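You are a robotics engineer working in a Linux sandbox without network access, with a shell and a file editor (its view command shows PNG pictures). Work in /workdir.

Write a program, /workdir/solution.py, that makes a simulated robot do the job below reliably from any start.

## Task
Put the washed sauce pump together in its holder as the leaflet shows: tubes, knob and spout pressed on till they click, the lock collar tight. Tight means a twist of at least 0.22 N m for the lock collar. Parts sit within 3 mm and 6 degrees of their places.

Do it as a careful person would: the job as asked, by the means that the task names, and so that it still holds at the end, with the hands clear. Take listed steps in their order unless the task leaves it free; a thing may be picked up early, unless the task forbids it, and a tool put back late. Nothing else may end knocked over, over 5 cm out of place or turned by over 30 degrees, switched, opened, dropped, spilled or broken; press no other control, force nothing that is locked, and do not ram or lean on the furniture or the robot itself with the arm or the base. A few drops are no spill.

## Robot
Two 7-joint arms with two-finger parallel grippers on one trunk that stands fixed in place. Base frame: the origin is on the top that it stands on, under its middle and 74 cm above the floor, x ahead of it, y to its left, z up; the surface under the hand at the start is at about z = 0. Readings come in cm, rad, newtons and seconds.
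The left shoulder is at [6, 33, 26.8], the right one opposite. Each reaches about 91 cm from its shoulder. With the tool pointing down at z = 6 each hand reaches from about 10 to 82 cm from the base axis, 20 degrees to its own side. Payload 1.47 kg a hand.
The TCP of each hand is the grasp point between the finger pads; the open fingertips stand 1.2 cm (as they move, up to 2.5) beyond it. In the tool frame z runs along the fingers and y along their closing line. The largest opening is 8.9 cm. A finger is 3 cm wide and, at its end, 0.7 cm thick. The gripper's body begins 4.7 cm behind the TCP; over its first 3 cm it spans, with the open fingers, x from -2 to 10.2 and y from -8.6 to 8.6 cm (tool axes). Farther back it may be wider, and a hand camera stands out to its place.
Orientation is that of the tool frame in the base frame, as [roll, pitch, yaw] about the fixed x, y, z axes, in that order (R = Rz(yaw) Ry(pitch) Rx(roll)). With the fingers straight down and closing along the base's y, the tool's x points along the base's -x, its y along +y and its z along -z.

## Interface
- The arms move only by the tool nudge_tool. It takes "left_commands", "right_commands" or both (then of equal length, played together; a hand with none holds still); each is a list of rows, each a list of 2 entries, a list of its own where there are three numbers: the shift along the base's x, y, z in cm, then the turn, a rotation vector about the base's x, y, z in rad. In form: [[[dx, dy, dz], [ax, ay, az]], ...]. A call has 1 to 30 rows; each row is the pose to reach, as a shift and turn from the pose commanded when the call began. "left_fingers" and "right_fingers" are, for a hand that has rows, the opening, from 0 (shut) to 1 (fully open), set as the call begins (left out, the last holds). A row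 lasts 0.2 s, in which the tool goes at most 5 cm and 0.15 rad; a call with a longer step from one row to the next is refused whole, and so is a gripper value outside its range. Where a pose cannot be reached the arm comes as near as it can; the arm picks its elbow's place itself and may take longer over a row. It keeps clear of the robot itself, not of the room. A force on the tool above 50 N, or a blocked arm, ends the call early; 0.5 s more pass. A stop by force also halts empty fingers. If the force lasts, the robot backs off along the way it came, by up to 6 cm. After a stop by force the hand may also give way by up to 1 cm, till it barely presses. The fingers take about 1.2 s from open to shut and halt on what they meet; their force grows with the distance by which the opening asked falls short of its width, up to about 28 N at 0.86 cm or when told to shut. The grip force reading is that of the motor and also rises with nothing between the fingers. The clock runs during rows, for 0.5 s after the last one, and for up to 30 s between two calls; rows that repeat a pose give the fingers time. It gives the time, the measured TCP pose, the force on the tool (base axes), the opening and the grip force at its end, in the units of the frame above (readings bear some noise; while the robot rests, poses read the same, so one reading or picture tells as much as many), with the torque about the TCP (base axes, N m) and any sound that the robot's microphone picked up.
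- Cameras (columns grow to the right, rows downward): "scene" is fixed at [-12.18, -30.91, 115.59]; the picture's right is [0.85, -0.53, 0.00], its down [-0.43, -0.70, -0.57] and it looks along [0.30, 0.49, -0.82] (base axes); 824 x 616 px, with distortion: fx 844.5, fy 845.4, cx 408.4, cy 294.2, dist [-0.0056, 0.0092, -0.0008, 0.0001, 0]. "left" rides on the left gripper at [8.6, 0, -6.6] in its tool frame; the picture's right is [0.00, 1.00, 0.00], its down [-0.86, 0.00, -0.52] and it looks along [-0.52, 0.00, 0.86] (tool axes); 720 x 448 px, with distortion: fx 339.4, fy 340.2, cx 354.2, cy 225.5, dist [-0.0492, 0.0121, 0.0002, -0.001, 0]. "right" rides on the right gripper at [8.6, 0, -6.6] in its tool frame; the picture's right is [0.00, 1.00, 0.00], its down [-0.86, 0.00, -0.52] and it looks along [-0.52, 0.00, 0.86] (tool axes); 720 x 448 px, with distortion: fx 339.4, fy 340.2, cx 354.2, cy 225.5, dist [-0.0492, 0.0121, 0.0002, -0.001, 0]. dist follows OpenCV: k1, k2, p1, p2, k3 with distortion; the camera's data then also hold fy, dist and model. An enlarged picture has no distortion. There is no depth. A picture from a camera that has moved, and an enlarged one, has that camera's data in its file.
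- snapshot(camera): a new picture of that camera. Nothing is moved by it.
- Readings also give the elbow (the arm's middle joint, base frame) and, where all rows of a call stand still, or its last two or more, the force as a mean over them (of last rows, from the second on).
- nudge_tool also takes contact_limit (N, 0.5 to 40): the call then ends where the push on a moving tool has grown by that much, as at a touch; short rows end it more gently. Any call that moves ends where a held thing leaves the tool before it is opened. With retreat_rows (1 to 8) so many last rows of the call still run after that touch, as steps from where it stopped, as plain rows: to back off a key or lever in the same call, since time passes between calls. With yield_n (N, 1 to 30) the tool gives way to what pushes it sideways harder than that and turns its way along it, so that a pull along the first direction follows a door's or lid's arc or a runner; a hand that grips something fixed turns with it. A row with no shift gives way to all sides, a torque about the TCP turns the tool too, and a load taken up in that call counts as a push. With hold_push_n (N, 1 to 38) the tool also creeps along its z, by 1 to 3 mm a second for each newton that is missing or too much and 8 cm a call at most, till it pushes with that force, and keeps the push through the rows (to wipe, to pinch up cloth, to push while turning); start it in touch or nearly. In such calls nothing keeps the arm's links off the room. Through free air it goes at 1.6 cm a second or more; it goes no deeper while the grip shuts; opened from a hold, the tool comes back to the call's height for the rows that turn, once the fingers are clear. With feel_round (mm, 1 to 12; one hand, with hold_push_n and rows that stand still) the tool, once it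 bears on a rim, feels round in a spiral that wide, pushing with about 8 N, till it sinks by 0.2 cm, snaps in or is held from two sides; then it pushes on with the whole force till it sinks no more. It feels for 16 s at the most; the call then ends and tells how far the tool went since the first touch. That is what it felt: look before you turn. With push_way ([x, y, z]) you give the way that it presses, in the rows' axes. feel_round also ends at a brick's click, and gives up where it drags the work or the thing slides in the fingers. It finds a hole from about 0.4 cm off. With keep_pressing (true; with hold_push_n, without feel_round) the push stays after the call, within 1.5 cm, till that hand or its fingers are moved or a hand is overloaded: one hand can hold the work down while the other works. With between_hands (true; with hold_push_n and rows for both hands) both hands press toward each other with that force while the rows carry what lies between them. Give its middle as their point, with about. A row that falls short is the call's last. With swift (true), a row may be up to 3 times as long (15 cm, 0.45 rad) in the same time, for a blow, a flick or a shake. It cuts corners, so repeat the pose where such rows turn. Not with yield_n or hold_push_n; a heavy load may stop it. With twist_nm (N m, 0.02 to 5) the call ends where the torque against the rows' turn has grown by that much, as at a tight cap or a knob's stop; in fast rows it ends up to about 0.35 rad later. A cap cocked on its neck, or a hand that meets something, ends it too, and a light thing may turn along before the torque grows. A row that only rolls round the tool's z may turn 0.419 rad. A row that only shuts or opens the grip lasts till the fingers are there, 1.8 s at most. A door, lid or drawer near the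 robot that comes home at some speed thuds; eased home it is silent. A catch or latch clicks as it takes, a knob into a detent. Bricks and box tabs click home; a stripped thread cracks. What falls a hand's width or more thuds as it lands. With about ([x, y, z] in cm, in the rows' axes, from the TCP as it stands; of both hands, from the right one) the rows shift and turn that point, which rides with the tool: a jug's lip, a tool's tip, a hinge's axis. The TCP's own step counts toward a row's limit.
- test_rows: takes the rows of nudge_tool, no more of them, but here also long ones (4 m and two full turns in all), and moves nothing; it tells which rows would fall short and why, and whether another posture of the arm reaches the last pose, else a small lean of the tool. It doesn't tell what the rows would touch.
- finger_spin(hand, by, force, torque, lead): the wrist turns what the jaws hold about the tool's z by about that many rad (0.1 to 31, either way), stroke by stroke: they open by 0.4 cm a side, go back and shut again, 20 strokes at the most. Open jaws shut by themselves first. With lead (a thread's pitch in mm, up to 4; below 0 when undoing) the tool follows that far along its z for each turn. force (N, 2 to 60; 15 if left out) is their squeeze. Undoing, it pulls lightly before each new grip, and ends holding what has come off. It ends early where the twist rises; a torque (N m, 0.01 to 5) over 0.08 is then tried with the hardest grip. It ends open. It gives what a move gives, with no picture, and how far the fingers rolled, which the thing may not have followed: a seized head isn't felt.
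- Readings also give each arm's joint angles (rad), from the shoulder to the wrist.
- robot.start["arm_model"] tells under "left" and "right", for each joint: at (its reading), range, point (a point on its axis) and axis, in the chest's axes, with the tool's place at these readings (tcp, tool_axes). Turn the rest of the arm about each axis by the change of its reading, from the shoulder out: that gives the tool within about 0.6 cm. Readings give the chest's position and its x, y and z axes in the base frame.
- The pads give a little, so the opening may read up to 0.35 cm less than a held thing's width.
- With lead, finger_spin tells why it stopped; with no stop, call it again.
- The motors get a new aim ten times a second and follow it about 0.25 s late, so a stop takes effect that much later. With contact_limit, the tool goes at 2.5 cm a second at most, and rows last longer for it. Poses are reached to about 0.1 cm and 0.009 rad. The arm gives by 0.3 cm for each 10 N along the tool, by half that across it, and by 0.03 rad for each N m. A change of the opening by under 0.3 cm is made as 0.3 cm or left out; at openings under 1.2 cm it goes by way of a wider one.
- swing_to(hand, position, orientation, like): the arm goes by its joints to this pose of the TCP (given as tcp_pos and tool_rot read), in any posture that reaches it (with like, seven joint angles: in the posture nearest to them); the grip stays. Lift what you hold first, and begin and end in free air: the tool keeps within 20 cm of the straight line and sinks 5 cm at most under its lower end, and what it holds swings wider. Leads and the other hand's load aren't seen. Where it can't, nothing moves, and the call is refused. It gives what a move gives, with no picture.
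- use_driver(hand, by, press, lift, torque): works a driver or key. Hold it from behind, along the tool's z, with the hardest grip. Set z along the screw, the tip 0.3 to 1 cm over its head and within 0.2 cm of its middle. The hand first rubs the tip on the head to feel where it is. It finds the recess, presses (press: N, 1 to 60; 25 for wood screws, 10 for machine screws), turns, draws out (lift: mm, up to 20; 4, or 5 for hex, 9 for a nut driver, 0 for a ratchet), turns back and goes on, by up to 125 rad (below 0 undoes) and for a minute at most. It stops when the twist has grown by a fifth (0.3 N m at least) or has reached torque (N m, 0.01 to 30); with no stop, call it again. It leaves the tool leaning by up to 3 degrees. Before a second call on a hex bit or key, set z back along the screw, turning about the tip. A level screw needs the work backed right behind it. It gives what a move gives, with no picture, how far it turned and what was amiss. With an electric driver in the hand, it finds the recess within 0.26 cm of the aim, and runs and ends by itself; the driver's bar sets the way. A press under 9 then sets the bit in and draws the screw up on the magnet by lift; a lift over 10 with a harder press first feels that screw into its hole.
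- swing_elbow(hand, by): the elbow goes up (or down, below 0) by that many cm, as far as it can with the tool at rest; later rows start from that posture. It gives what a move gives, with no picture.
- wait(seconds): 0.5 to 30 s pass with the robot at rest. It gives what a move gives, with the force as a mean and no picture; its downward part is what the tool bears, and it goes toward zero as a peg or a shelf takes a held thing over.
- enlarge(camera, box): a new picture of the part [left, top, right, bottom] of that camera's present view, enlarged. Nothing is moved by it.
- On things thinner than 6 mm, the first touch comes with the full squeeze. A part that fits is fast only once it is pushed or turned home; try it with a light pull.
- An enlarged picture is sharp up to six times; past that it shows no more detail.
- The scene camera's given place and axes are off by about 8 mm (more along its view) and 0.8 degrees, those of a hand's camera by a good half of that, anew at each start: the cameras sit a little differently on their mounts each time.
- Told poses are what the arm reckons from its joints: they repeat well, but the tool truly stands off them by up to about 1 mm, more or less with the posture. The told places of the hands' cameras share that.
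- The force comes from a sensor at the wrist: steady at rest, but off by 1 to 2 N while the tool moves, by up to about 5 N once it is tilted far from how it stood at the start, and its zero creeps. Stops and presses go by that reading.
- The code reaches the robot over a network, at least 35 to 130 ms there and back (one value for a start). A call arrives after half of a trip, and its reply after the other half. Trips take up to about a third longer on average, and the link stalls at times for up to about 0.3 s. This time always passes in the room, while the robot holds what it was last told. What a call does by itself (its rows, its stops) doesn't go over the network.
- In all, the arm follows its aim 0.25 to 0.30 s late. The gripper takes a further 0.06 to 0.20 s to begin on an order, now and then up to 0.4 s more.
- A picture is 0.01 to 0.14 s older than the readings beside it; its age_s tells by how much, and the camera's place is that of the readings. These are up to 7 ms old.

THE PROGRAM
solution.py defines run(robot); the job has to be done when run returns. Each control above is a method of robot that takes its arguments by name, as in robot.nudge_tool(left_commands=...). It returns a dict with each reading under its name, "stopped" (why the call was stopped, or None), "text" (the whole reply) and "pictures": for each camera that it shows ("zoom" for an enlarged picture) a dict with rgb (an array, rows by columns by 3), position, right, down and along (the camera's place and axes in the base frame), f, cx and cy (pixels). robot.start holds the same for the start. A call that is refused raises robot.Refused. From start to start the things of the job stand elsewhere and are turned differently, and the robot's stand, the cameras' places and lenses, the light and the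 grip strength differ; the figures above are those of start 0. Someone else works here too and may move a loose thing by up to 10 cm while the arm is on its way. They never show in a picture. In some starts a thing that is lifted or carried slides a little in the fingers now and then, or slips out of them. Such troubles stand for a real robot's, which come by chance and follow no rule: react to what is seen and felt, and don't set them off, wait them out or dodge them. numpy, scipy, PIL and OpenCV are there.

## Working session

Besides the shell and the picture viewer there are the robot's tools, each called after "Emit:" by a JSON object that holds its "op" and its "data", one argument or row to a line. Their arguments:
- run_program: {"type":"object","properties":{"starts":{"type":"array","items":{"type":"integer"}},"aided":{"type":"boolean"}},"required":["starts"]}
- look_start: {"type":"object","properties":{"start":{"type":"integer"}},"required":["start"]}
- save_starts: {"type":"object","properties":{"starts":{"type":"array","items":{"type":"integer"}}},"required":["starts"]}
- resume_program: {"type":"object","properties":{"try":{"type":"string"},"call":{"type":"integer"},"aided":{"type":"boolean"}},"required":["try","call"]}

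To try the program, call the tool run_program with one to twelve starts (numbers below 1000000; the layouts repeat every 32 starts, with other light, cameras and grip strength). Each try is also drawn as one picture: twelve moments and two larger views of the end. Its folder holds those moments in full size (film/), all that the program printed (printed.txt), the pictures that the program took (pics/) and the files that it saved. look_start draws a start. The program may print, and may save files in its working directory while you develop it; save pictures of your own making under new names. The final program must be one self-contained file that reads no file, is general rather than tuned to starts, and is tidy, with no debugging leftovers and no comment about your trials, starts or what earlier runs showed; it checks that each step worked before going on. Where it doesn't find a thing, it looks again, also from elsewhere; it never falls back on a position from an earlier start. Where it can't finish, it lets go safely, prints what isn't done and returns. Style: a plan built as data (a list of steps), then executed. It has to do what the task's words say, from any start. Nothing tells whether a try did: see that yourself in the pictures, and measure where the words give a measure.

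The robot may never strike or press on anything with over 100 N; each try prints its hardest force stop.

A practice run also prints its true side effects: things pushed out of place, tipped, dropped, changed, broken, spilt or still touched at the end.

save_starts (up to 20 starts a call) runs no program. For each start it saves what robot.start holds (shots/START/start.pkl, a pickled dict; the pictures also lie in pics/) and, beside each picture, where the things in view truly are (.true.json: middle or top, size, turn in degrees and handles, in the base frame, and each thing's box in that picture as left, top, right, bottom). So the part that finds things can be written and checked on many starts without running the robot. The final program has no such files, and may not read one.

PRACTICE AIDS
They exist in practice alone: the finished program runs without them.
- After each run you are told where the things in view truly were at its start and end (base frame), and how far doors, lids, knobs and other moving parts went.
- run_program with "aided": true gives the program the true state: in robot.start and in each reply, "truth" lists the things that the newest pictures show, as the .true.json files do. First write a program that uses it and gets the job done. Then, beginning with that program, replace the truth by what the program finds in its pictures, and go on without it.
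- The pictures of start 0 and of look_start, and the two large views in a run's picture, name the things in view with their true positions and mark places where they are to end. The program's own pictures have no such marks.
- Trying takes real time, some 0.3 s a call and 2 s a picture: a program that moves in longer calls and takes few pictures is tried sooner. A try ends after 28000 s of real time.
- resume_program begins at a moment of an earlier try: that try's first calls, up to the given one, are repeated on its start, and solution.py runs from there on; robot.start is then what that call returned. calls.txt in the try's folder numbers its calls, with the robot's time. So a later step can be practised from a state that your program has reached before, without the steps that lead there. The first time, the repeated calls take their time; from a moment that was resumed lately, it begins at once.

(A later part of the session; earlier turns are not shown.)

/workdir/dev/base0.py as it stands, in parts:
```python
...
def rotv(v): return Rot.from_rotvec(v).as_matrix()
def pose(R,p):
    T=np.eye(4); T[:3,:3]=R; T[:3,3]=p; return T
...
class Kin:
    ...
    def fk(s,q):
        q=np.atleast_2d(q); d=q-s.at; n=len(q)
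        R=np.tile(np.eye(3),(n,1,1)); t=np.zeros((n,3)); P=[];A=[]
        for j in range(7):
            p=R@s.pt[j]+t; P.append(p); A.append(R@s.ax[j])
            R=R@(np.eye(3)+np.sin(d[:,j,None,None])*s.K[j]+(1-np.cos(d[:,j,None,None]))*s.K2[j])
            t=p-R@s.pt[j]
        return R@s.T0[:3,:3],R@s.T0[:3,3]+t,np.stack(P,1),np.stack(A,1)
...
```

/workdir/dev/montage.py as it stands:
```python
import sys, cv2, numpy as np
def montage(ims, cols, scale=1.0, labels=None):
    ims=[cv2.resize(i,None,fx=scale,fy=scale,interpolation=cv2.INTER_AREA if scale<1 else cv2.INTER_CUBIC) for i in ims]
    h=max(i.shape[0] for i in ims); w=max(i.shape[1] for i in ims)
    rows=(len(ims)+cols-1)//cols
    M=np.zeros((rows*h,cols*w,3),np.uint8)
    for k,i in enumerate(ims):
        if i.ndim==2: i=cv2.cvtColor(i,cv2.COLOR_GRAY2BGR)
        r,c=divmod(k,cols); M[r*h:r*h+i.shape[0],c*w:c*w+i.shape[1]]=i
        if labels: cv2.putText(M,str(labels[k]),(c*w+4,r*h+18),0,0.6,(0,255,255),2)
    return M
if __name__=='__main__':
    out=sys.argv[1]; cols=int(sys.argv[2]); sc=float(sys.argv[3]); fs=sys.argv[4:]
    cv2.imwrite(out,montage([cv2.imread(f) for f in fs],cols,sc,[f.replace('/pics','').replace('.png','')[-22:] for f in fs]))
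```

View /workdir/dev/m0.png

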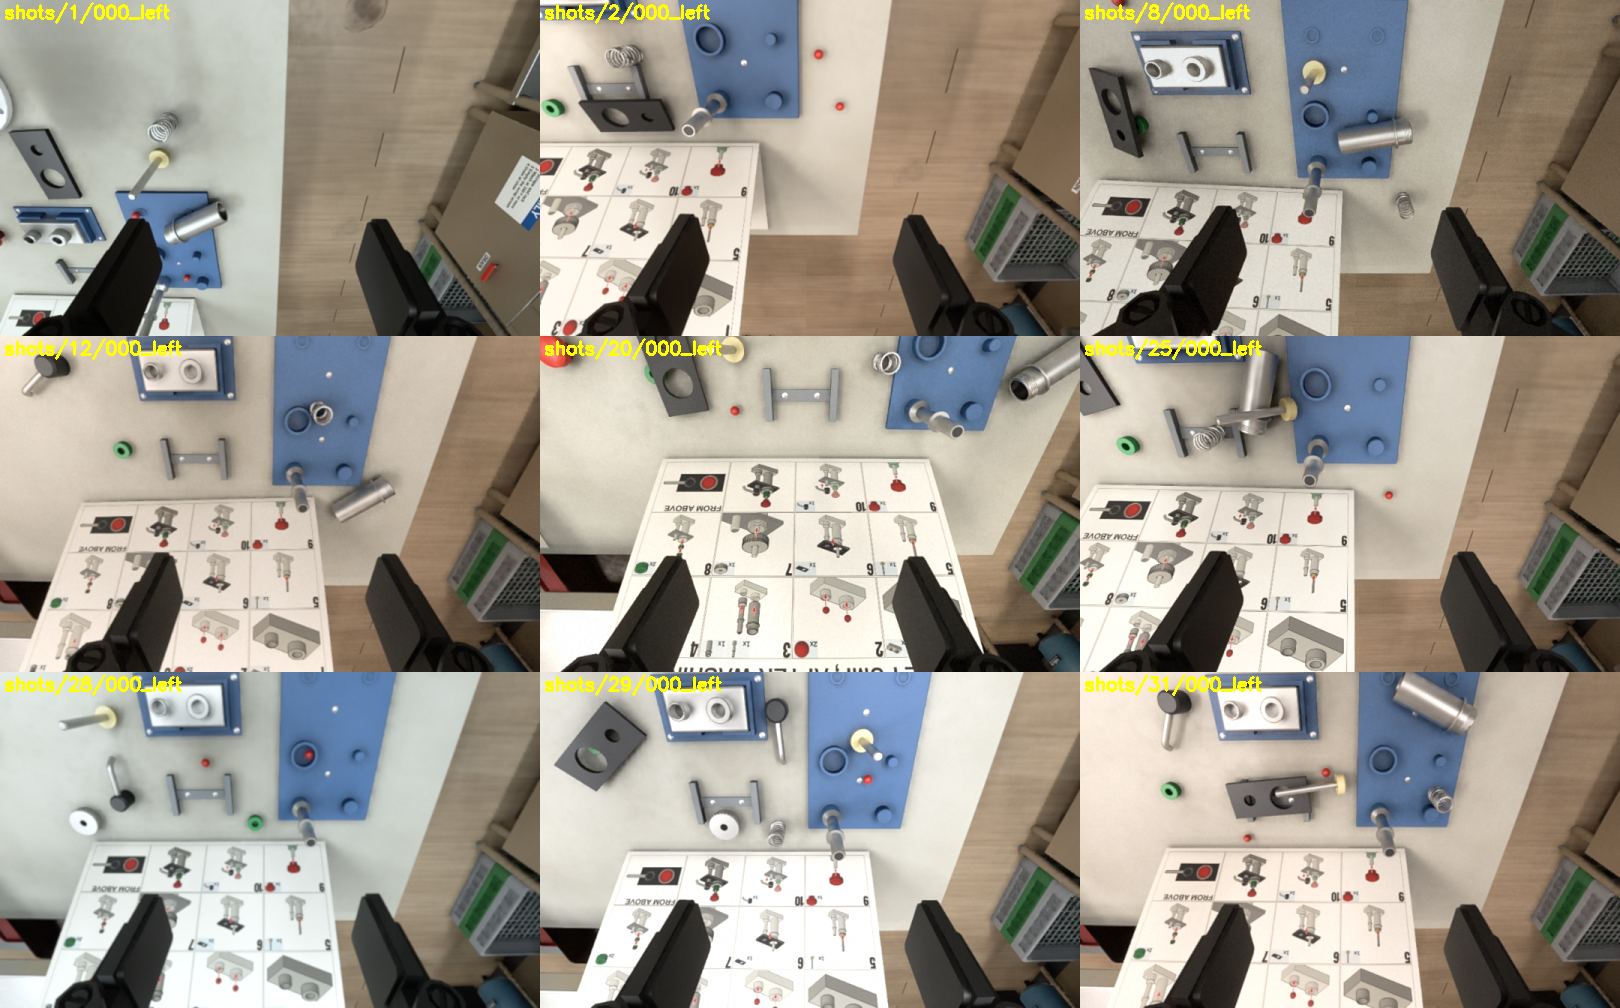

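View /workdir/dev/m1.png

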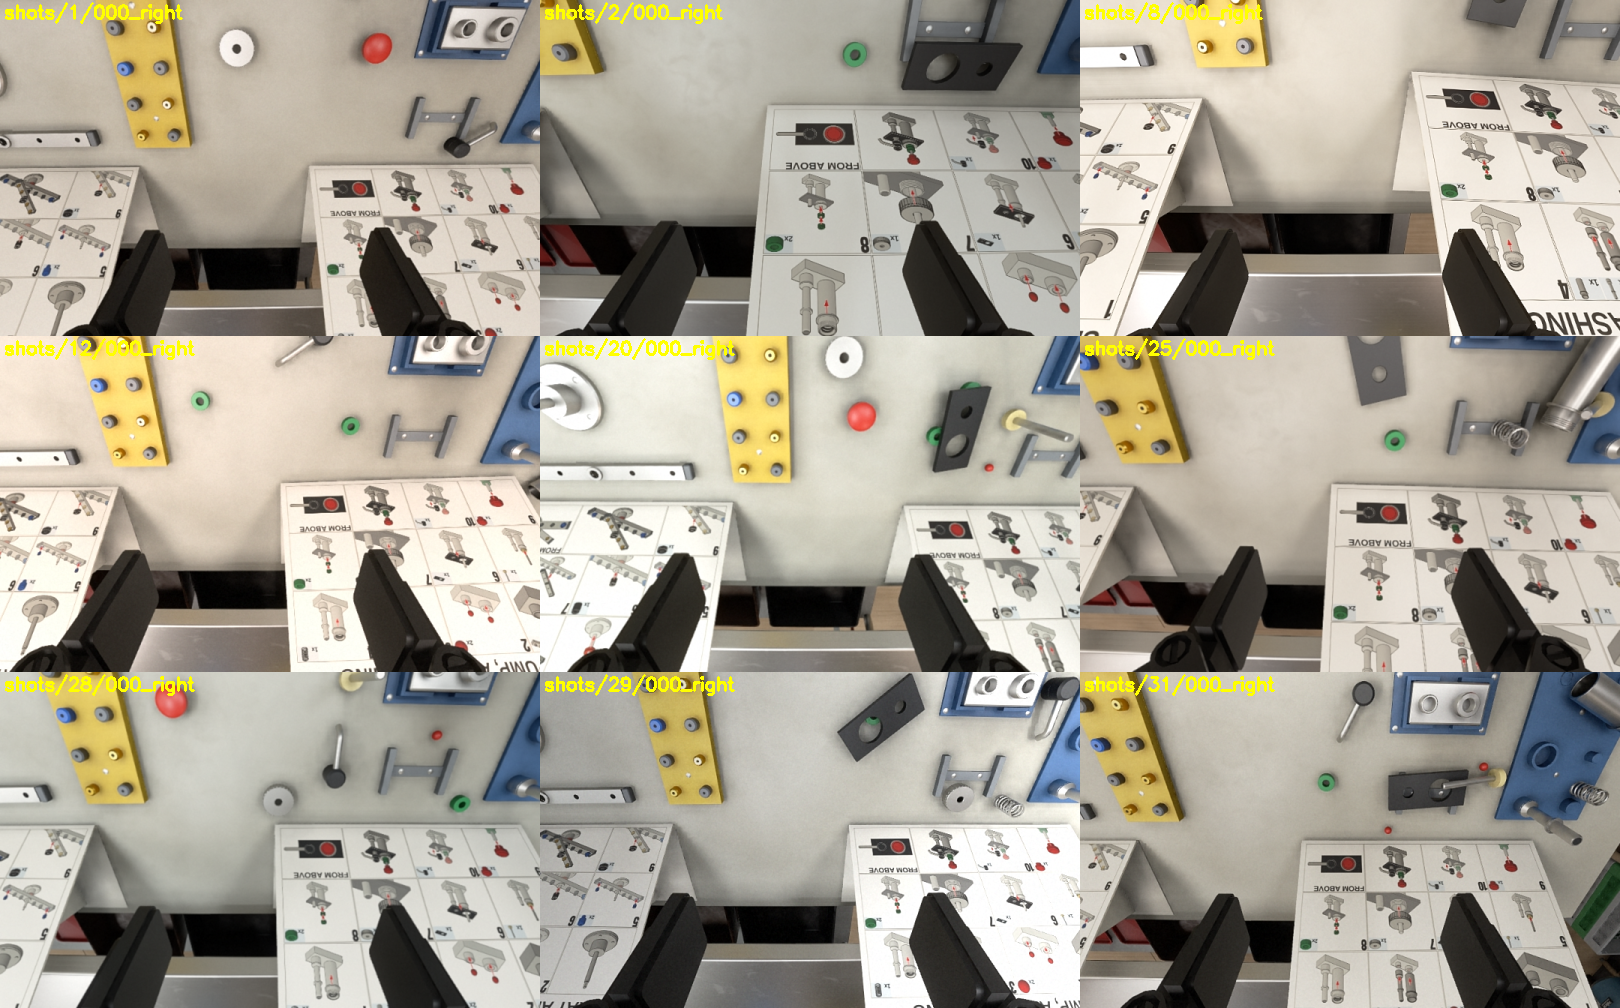

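```bash
cd /workdir && python - <<'E'
import pickle,cv2,sys
sys.path.insert(0,'dev')
from montage import montage
P=pickle.load(open('runs/006_start0/pics.pkl','rb'))
ids=[12,14,20,22,24,26,28,30,32,34,38,40]
cv2.imwrite('dev/m0.png',montage([P[i]['rgb'][:,:,::-1].copy() for i in ids],3,0.8,[f"{i} {P[i]['tag']}" for i in ids]))
ids=[16,18,44,46]
cv2.imwrite('dev/m1.png',montage([P[i]['rgb'][:,:,::-1].copy() for i in ids],2,1.0,[f"{i} {P[i]['tag']}" for i in ids]))
E
```

```text
(no output)
```

View /workdir/dev/m0.png

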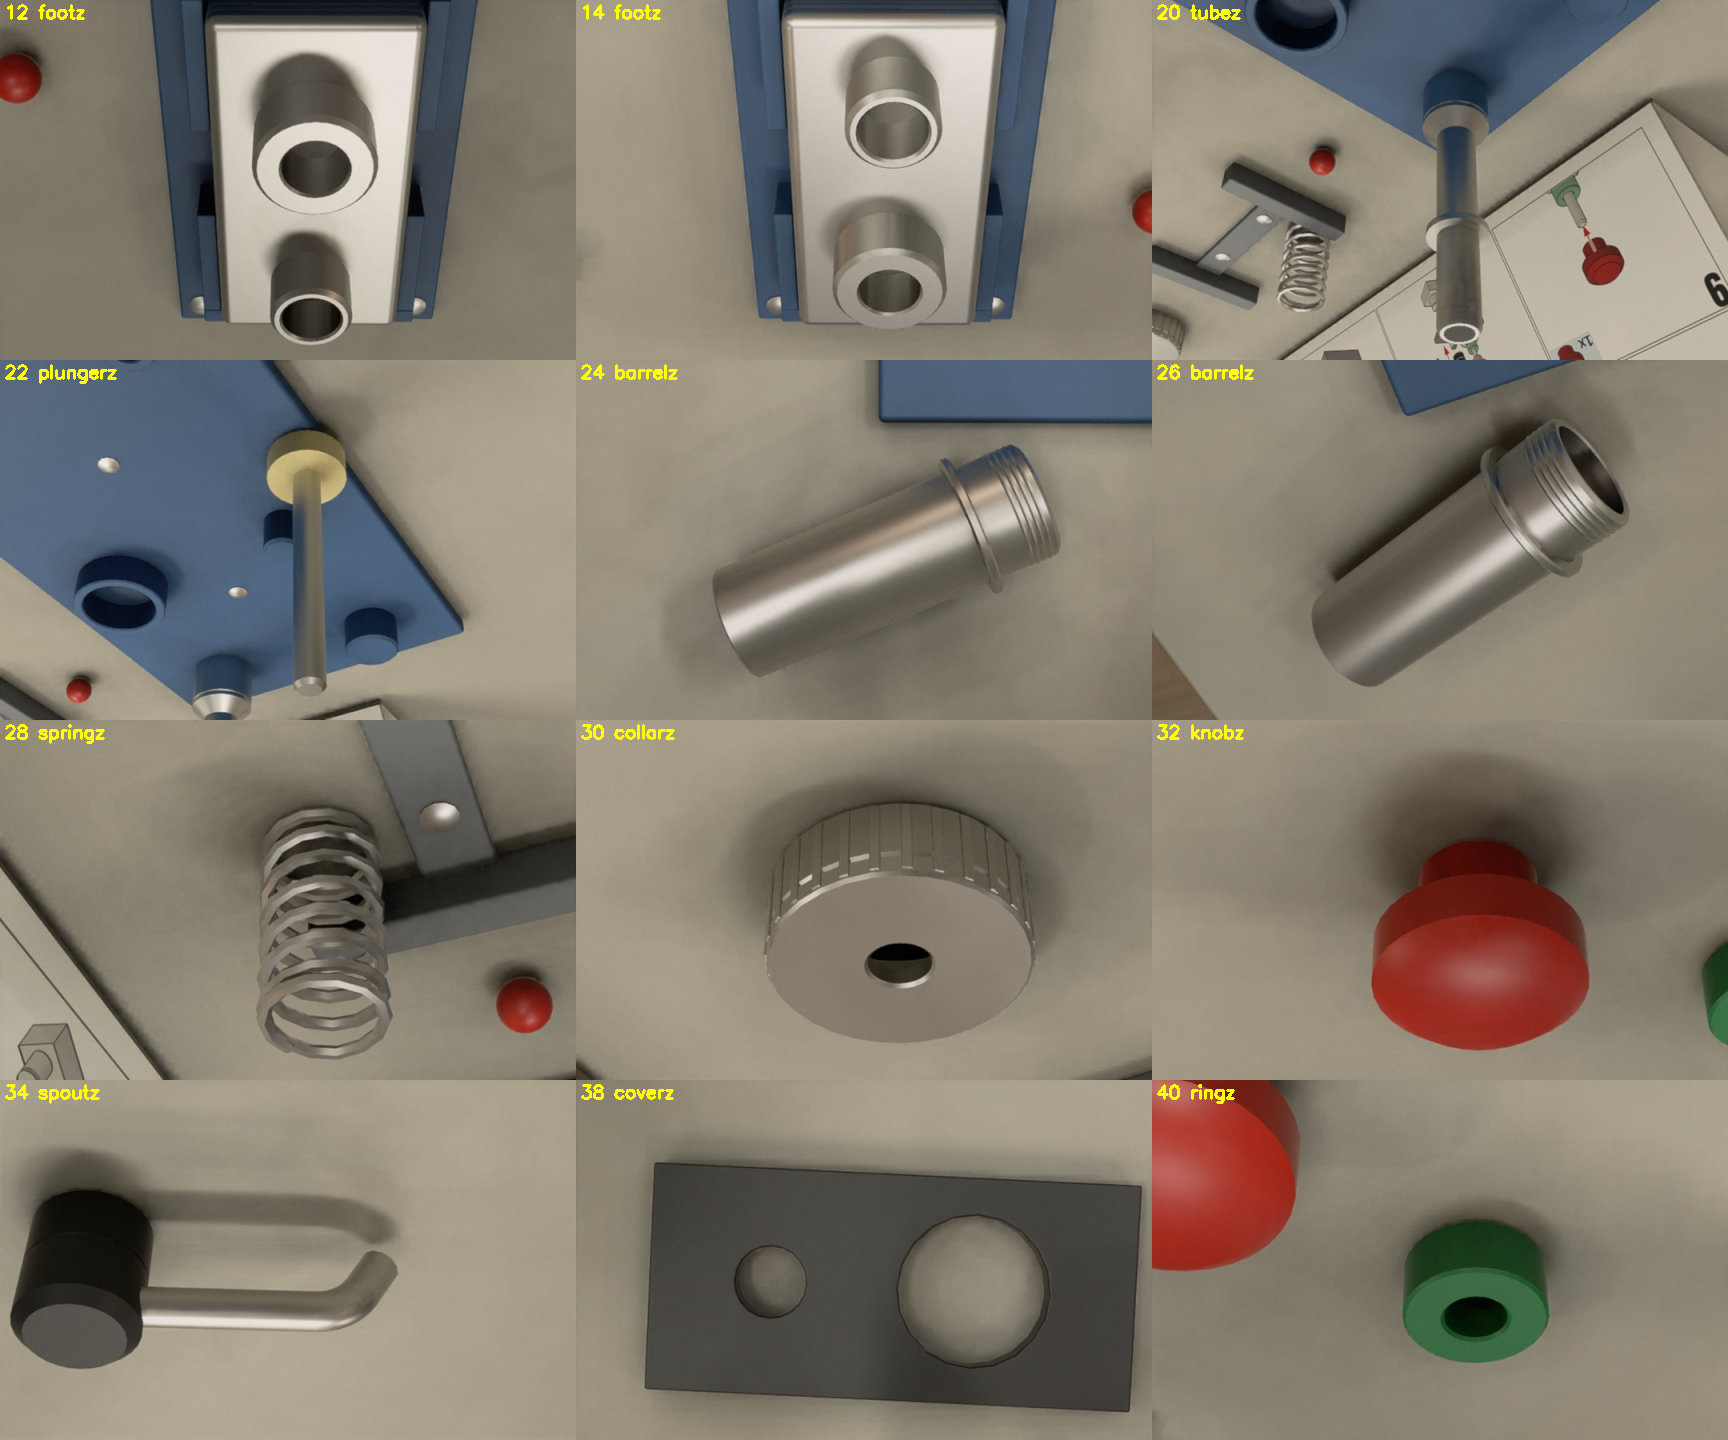

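View /workdir/dev/m1.png

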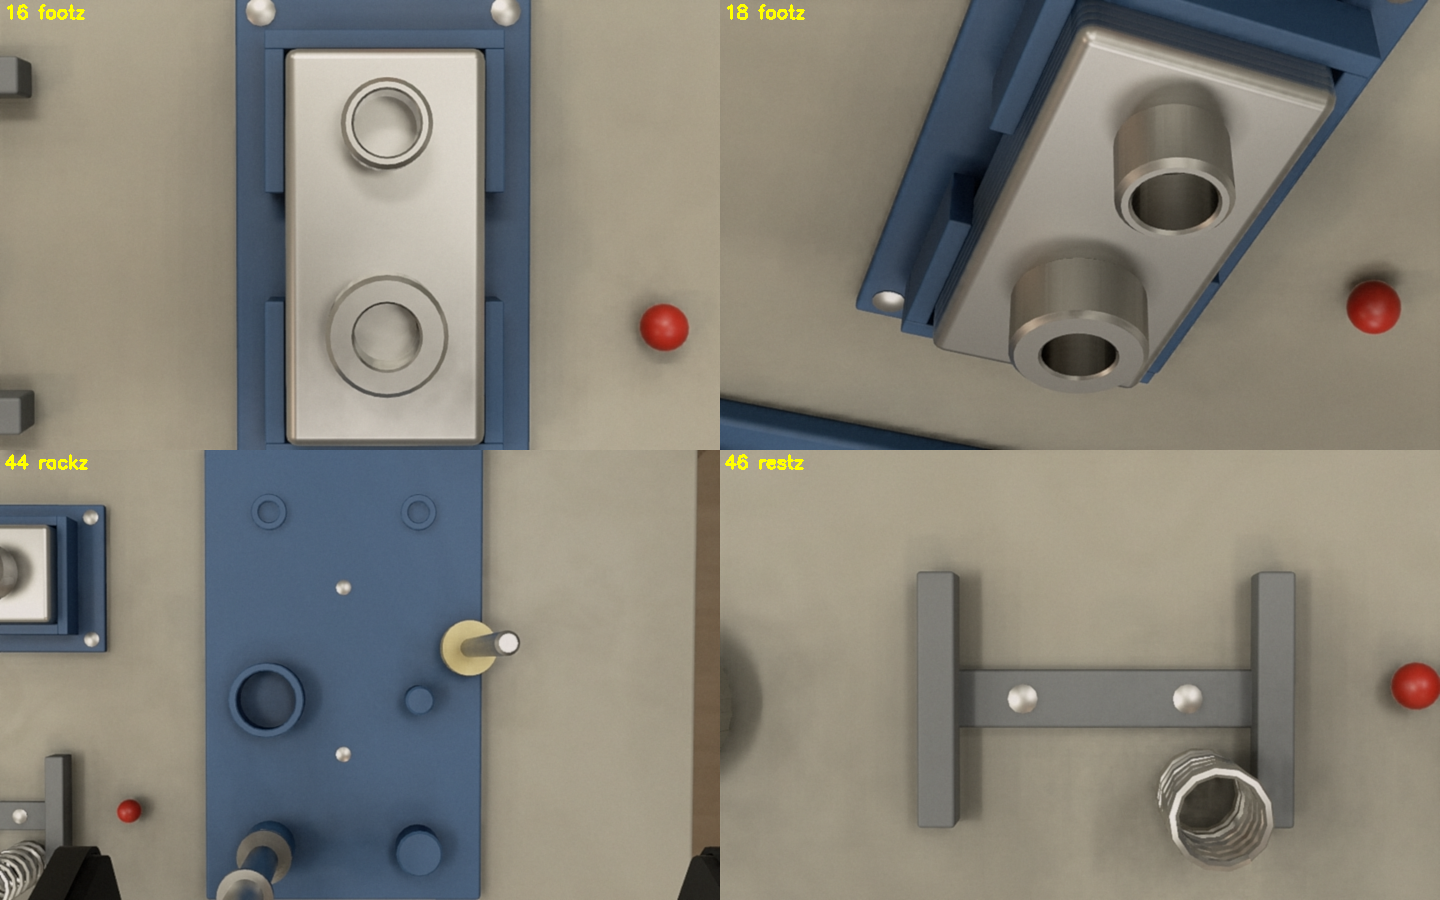

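```bash
cd /workdir && cat > dev/armfit.py <<'E'
import sys,pickle; sys.path.insert(0,'dev')
from base0 import *
from montage import montage
def nodes(P,A):
    N=[(P[1]*[1,1,0],6.3),(P[1]*[1,1,.2],5.2),(P[1],5.2),(P[1]+8*A[1],5.2),(P[1]+5*A[1]+11*A[2],4.8),(P[1]+19*A[2],4.8),(P[3],4.8),(P[3]+7*A[3],4.8),(P[4]-25*A[4]+3*A[3],4.5),(P[4]-17*A[4],4.2),(P[4]-8*A[4]+4*A[5]*S,3.8),(P[4]+5.5*A[5]*S,3.8),(P[4],4),(P[6]-9*A[6],4),(P[6],4)]
    return N
S=int(sys.argv[1])
ims=[]
for s in (0,5,13,26):
    st=pickle.load(open(f'shots/{s}/start.pkl','rb')); p=st['pictures']['scene']; im=p['rgb'][:,:,::-1].copy()
    for h in ('left','right'):
        k=Kin(st['arm_model'][h],np.array(st['chest position'])); q=np.array(st[h+'_joint angles'])
        R,t,P,A=k.fk(q); P=P[0];A=A[0]
        if s==0: print(h,k.fk(np.zeros(7))[2][0],k.fk(np.zeros(7))[3][0],k.lo,k.hi)
        for X,r in nodes(P,A):
            c=np.array([p['right'],p['down'],p['along']])@(X-p['position']); u=p['f']*c[:2]/c[2]+[p['cx'],p['cy']]
            cv2.circle(im,tuple(int(x) for x in u),int(p['f']*r/c[2]),(0,0,255),1)
    ims.append(im)
cv2.imwrite('dev/m0.png',montage(ims,2,1))
E
python dev/armfit.py 1
```

```text
left [[  5.99   33.01   26.79 ]
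 [  5.99   33.01   26.79 ]
 [  5.995  33.009  56.096]
 [ 11.242  33.009  56.092]
 [  3.489  33.013  90.336]
 [  3.489  33.013  90.336]
 [ -4.113  33.009 100.035]] [[ 0.  0. -1.]
 [ 0.  1.  0.]
 [ 0. -0. -1.]
 [-0.  1. -0.]
 [ 0. -0. -1.]
 [-0.  1. -0.]
 [ 0. -0. -1.]] [-3.054 -2.025 -3.054 -0.052 -3.054 -1.658 -3.054] [3.054 2.059 3.054 3.159 3.054 3.107 3.054]
right [[  5.99  -32.99   26.79 ]
 [  5.99  -32.99   26.79 ]
 [  5.993 -32.987  56.089]
 [ 11.237 -32.995  56.097]
 [  3.488 -32.984  90.349]
 [  3.488 -32.984  90.349]
 [ -4.111 -32.993 100.052]] [[ 0.  0.  1.]
 [ 0.  1.  0.]
 [ 0.  0.  1.]
 [ 0.  1. -0.]
 [-0.  0.  1.]
 [ 0.  1. -0.]
 [-0.  0.  1.]] [-3.054 -2.025 -3.054 -0.052 -3.054 -1.658 -3.054] [3.054 2.059 3.054 3.159 3.054 3.107 3.054]
```

View /workdir/dev/m0.png

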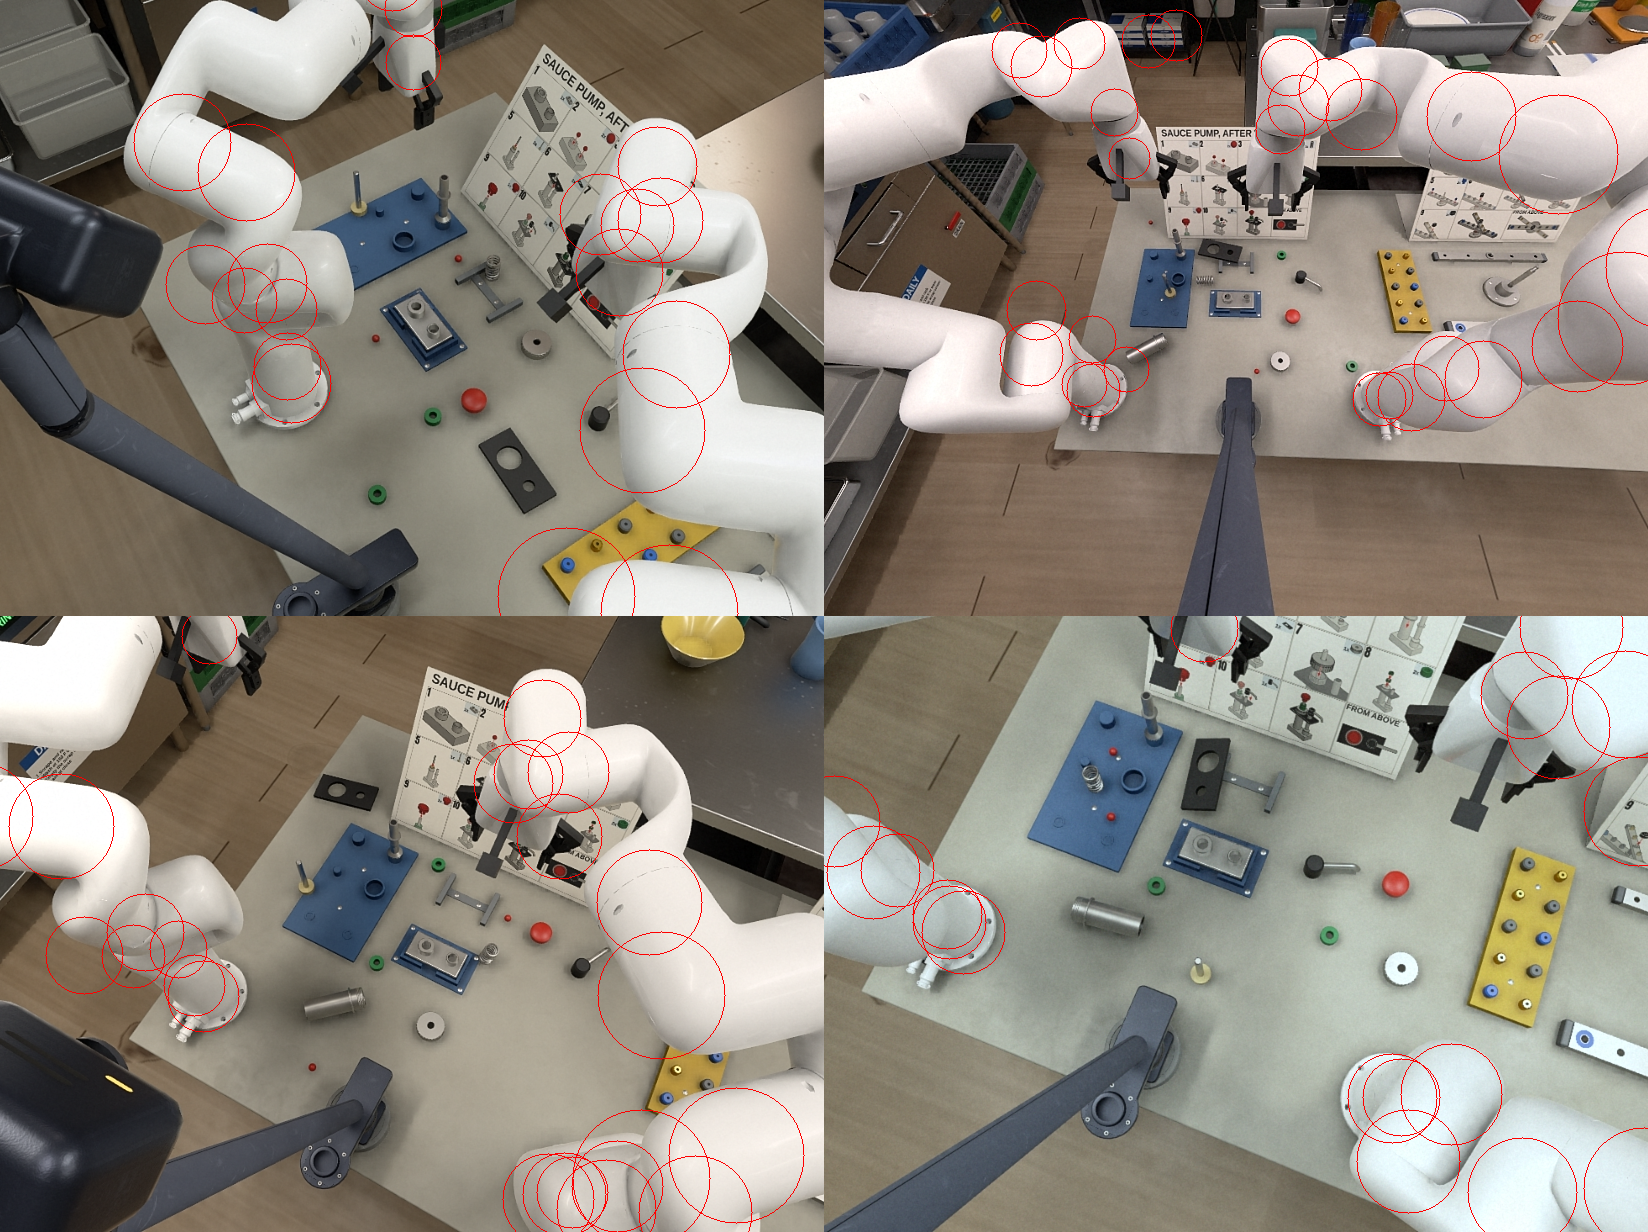

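```bash
cd /workdir && cat > dev/armfit.py <<'E'
import sys,pickle; sys.path.insert(0,'dev')
from base0 import *
from montage import montage
S=[float(x) for x in sys.argv[1:4]]
# link, x,y,z (from the shoulder, zero posture), r
SP=[(0,0,0,-26,6.3),(0,0,0,-19,5.2),(1,0,0,-10,5.2),(1,0,0,0,5.2),(2,0,9*S[0],0,5.),(2,0,8.5*S[0],7,4.6),(2,0,5*S[0],12,4.6),(2,0,0,16,5),(3,0,0,22,5),(3,5.25,0,29.3,5),(4,5.25,8*S[1],29.3,4.8),(4,1,7*S[1],35,4.4),(4,-2.5,0,41,4.4),(5,-2.5,0,48,4.2),(5,-2.5,5*S[2],55,3.5),(5,-2.5,6.5*S[2],63.55,3.8),(6,-2.5,0,63.55,4.2),(6,-10.1,0,64,4.2),(6,-10.1,0,71,4)]
def links(k,q):
    d=q-k.at; R=np.eye(3); t=np.zeros(3); out=[pose(R,t)]
    for j in range(7):
        p=R@k.pt[j]+t; R=R@rotv(k.ax[j]*d[j]); t=p-R@k.pt[j]; out.append(pose(R,t))
    return np.array(out)
ims=[]
for s in (0,5,13,7):
    st=pickle.load(open(f'shots/{s}/start.pkl','rb')); p=st['pictures']['scene']; im=p['rgb'][:,:,::-1].copy()
    for h in ('left','right'):
        k=Kin(st['arm_model'][h],np.array(st['chest position'])); q=np.array(st[h+'_joint angles'])
        L=links(k,q)@np.linalg.inv(links(k,np.zeros(7)))
        for l,x,y,z,r in SP:
            X=(L[l]@np.r_[k.pt[0]+[x,y,z],1])[:3]
            c=np.array([p['right'],p['down'],p['along']])@(X-p['position']); u=p['f']*c[:2]/c[2]+[p['cx'],p['cy']]
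            cv2.circle(im,tuple(int(x) for x in u),int(p['f']*r/c[2]),[(0,0,0),(0,0,0),(0,0,255),(0,0,0),(0,160,0),(255,0,0),(0,0,0)][l],1)
    ims.append(im)
cv2.imwrite('dev/m0.png',montage(ims,2,1))
E
python dev/armfit.py -1 1 -1
```

```text
(no output)
```

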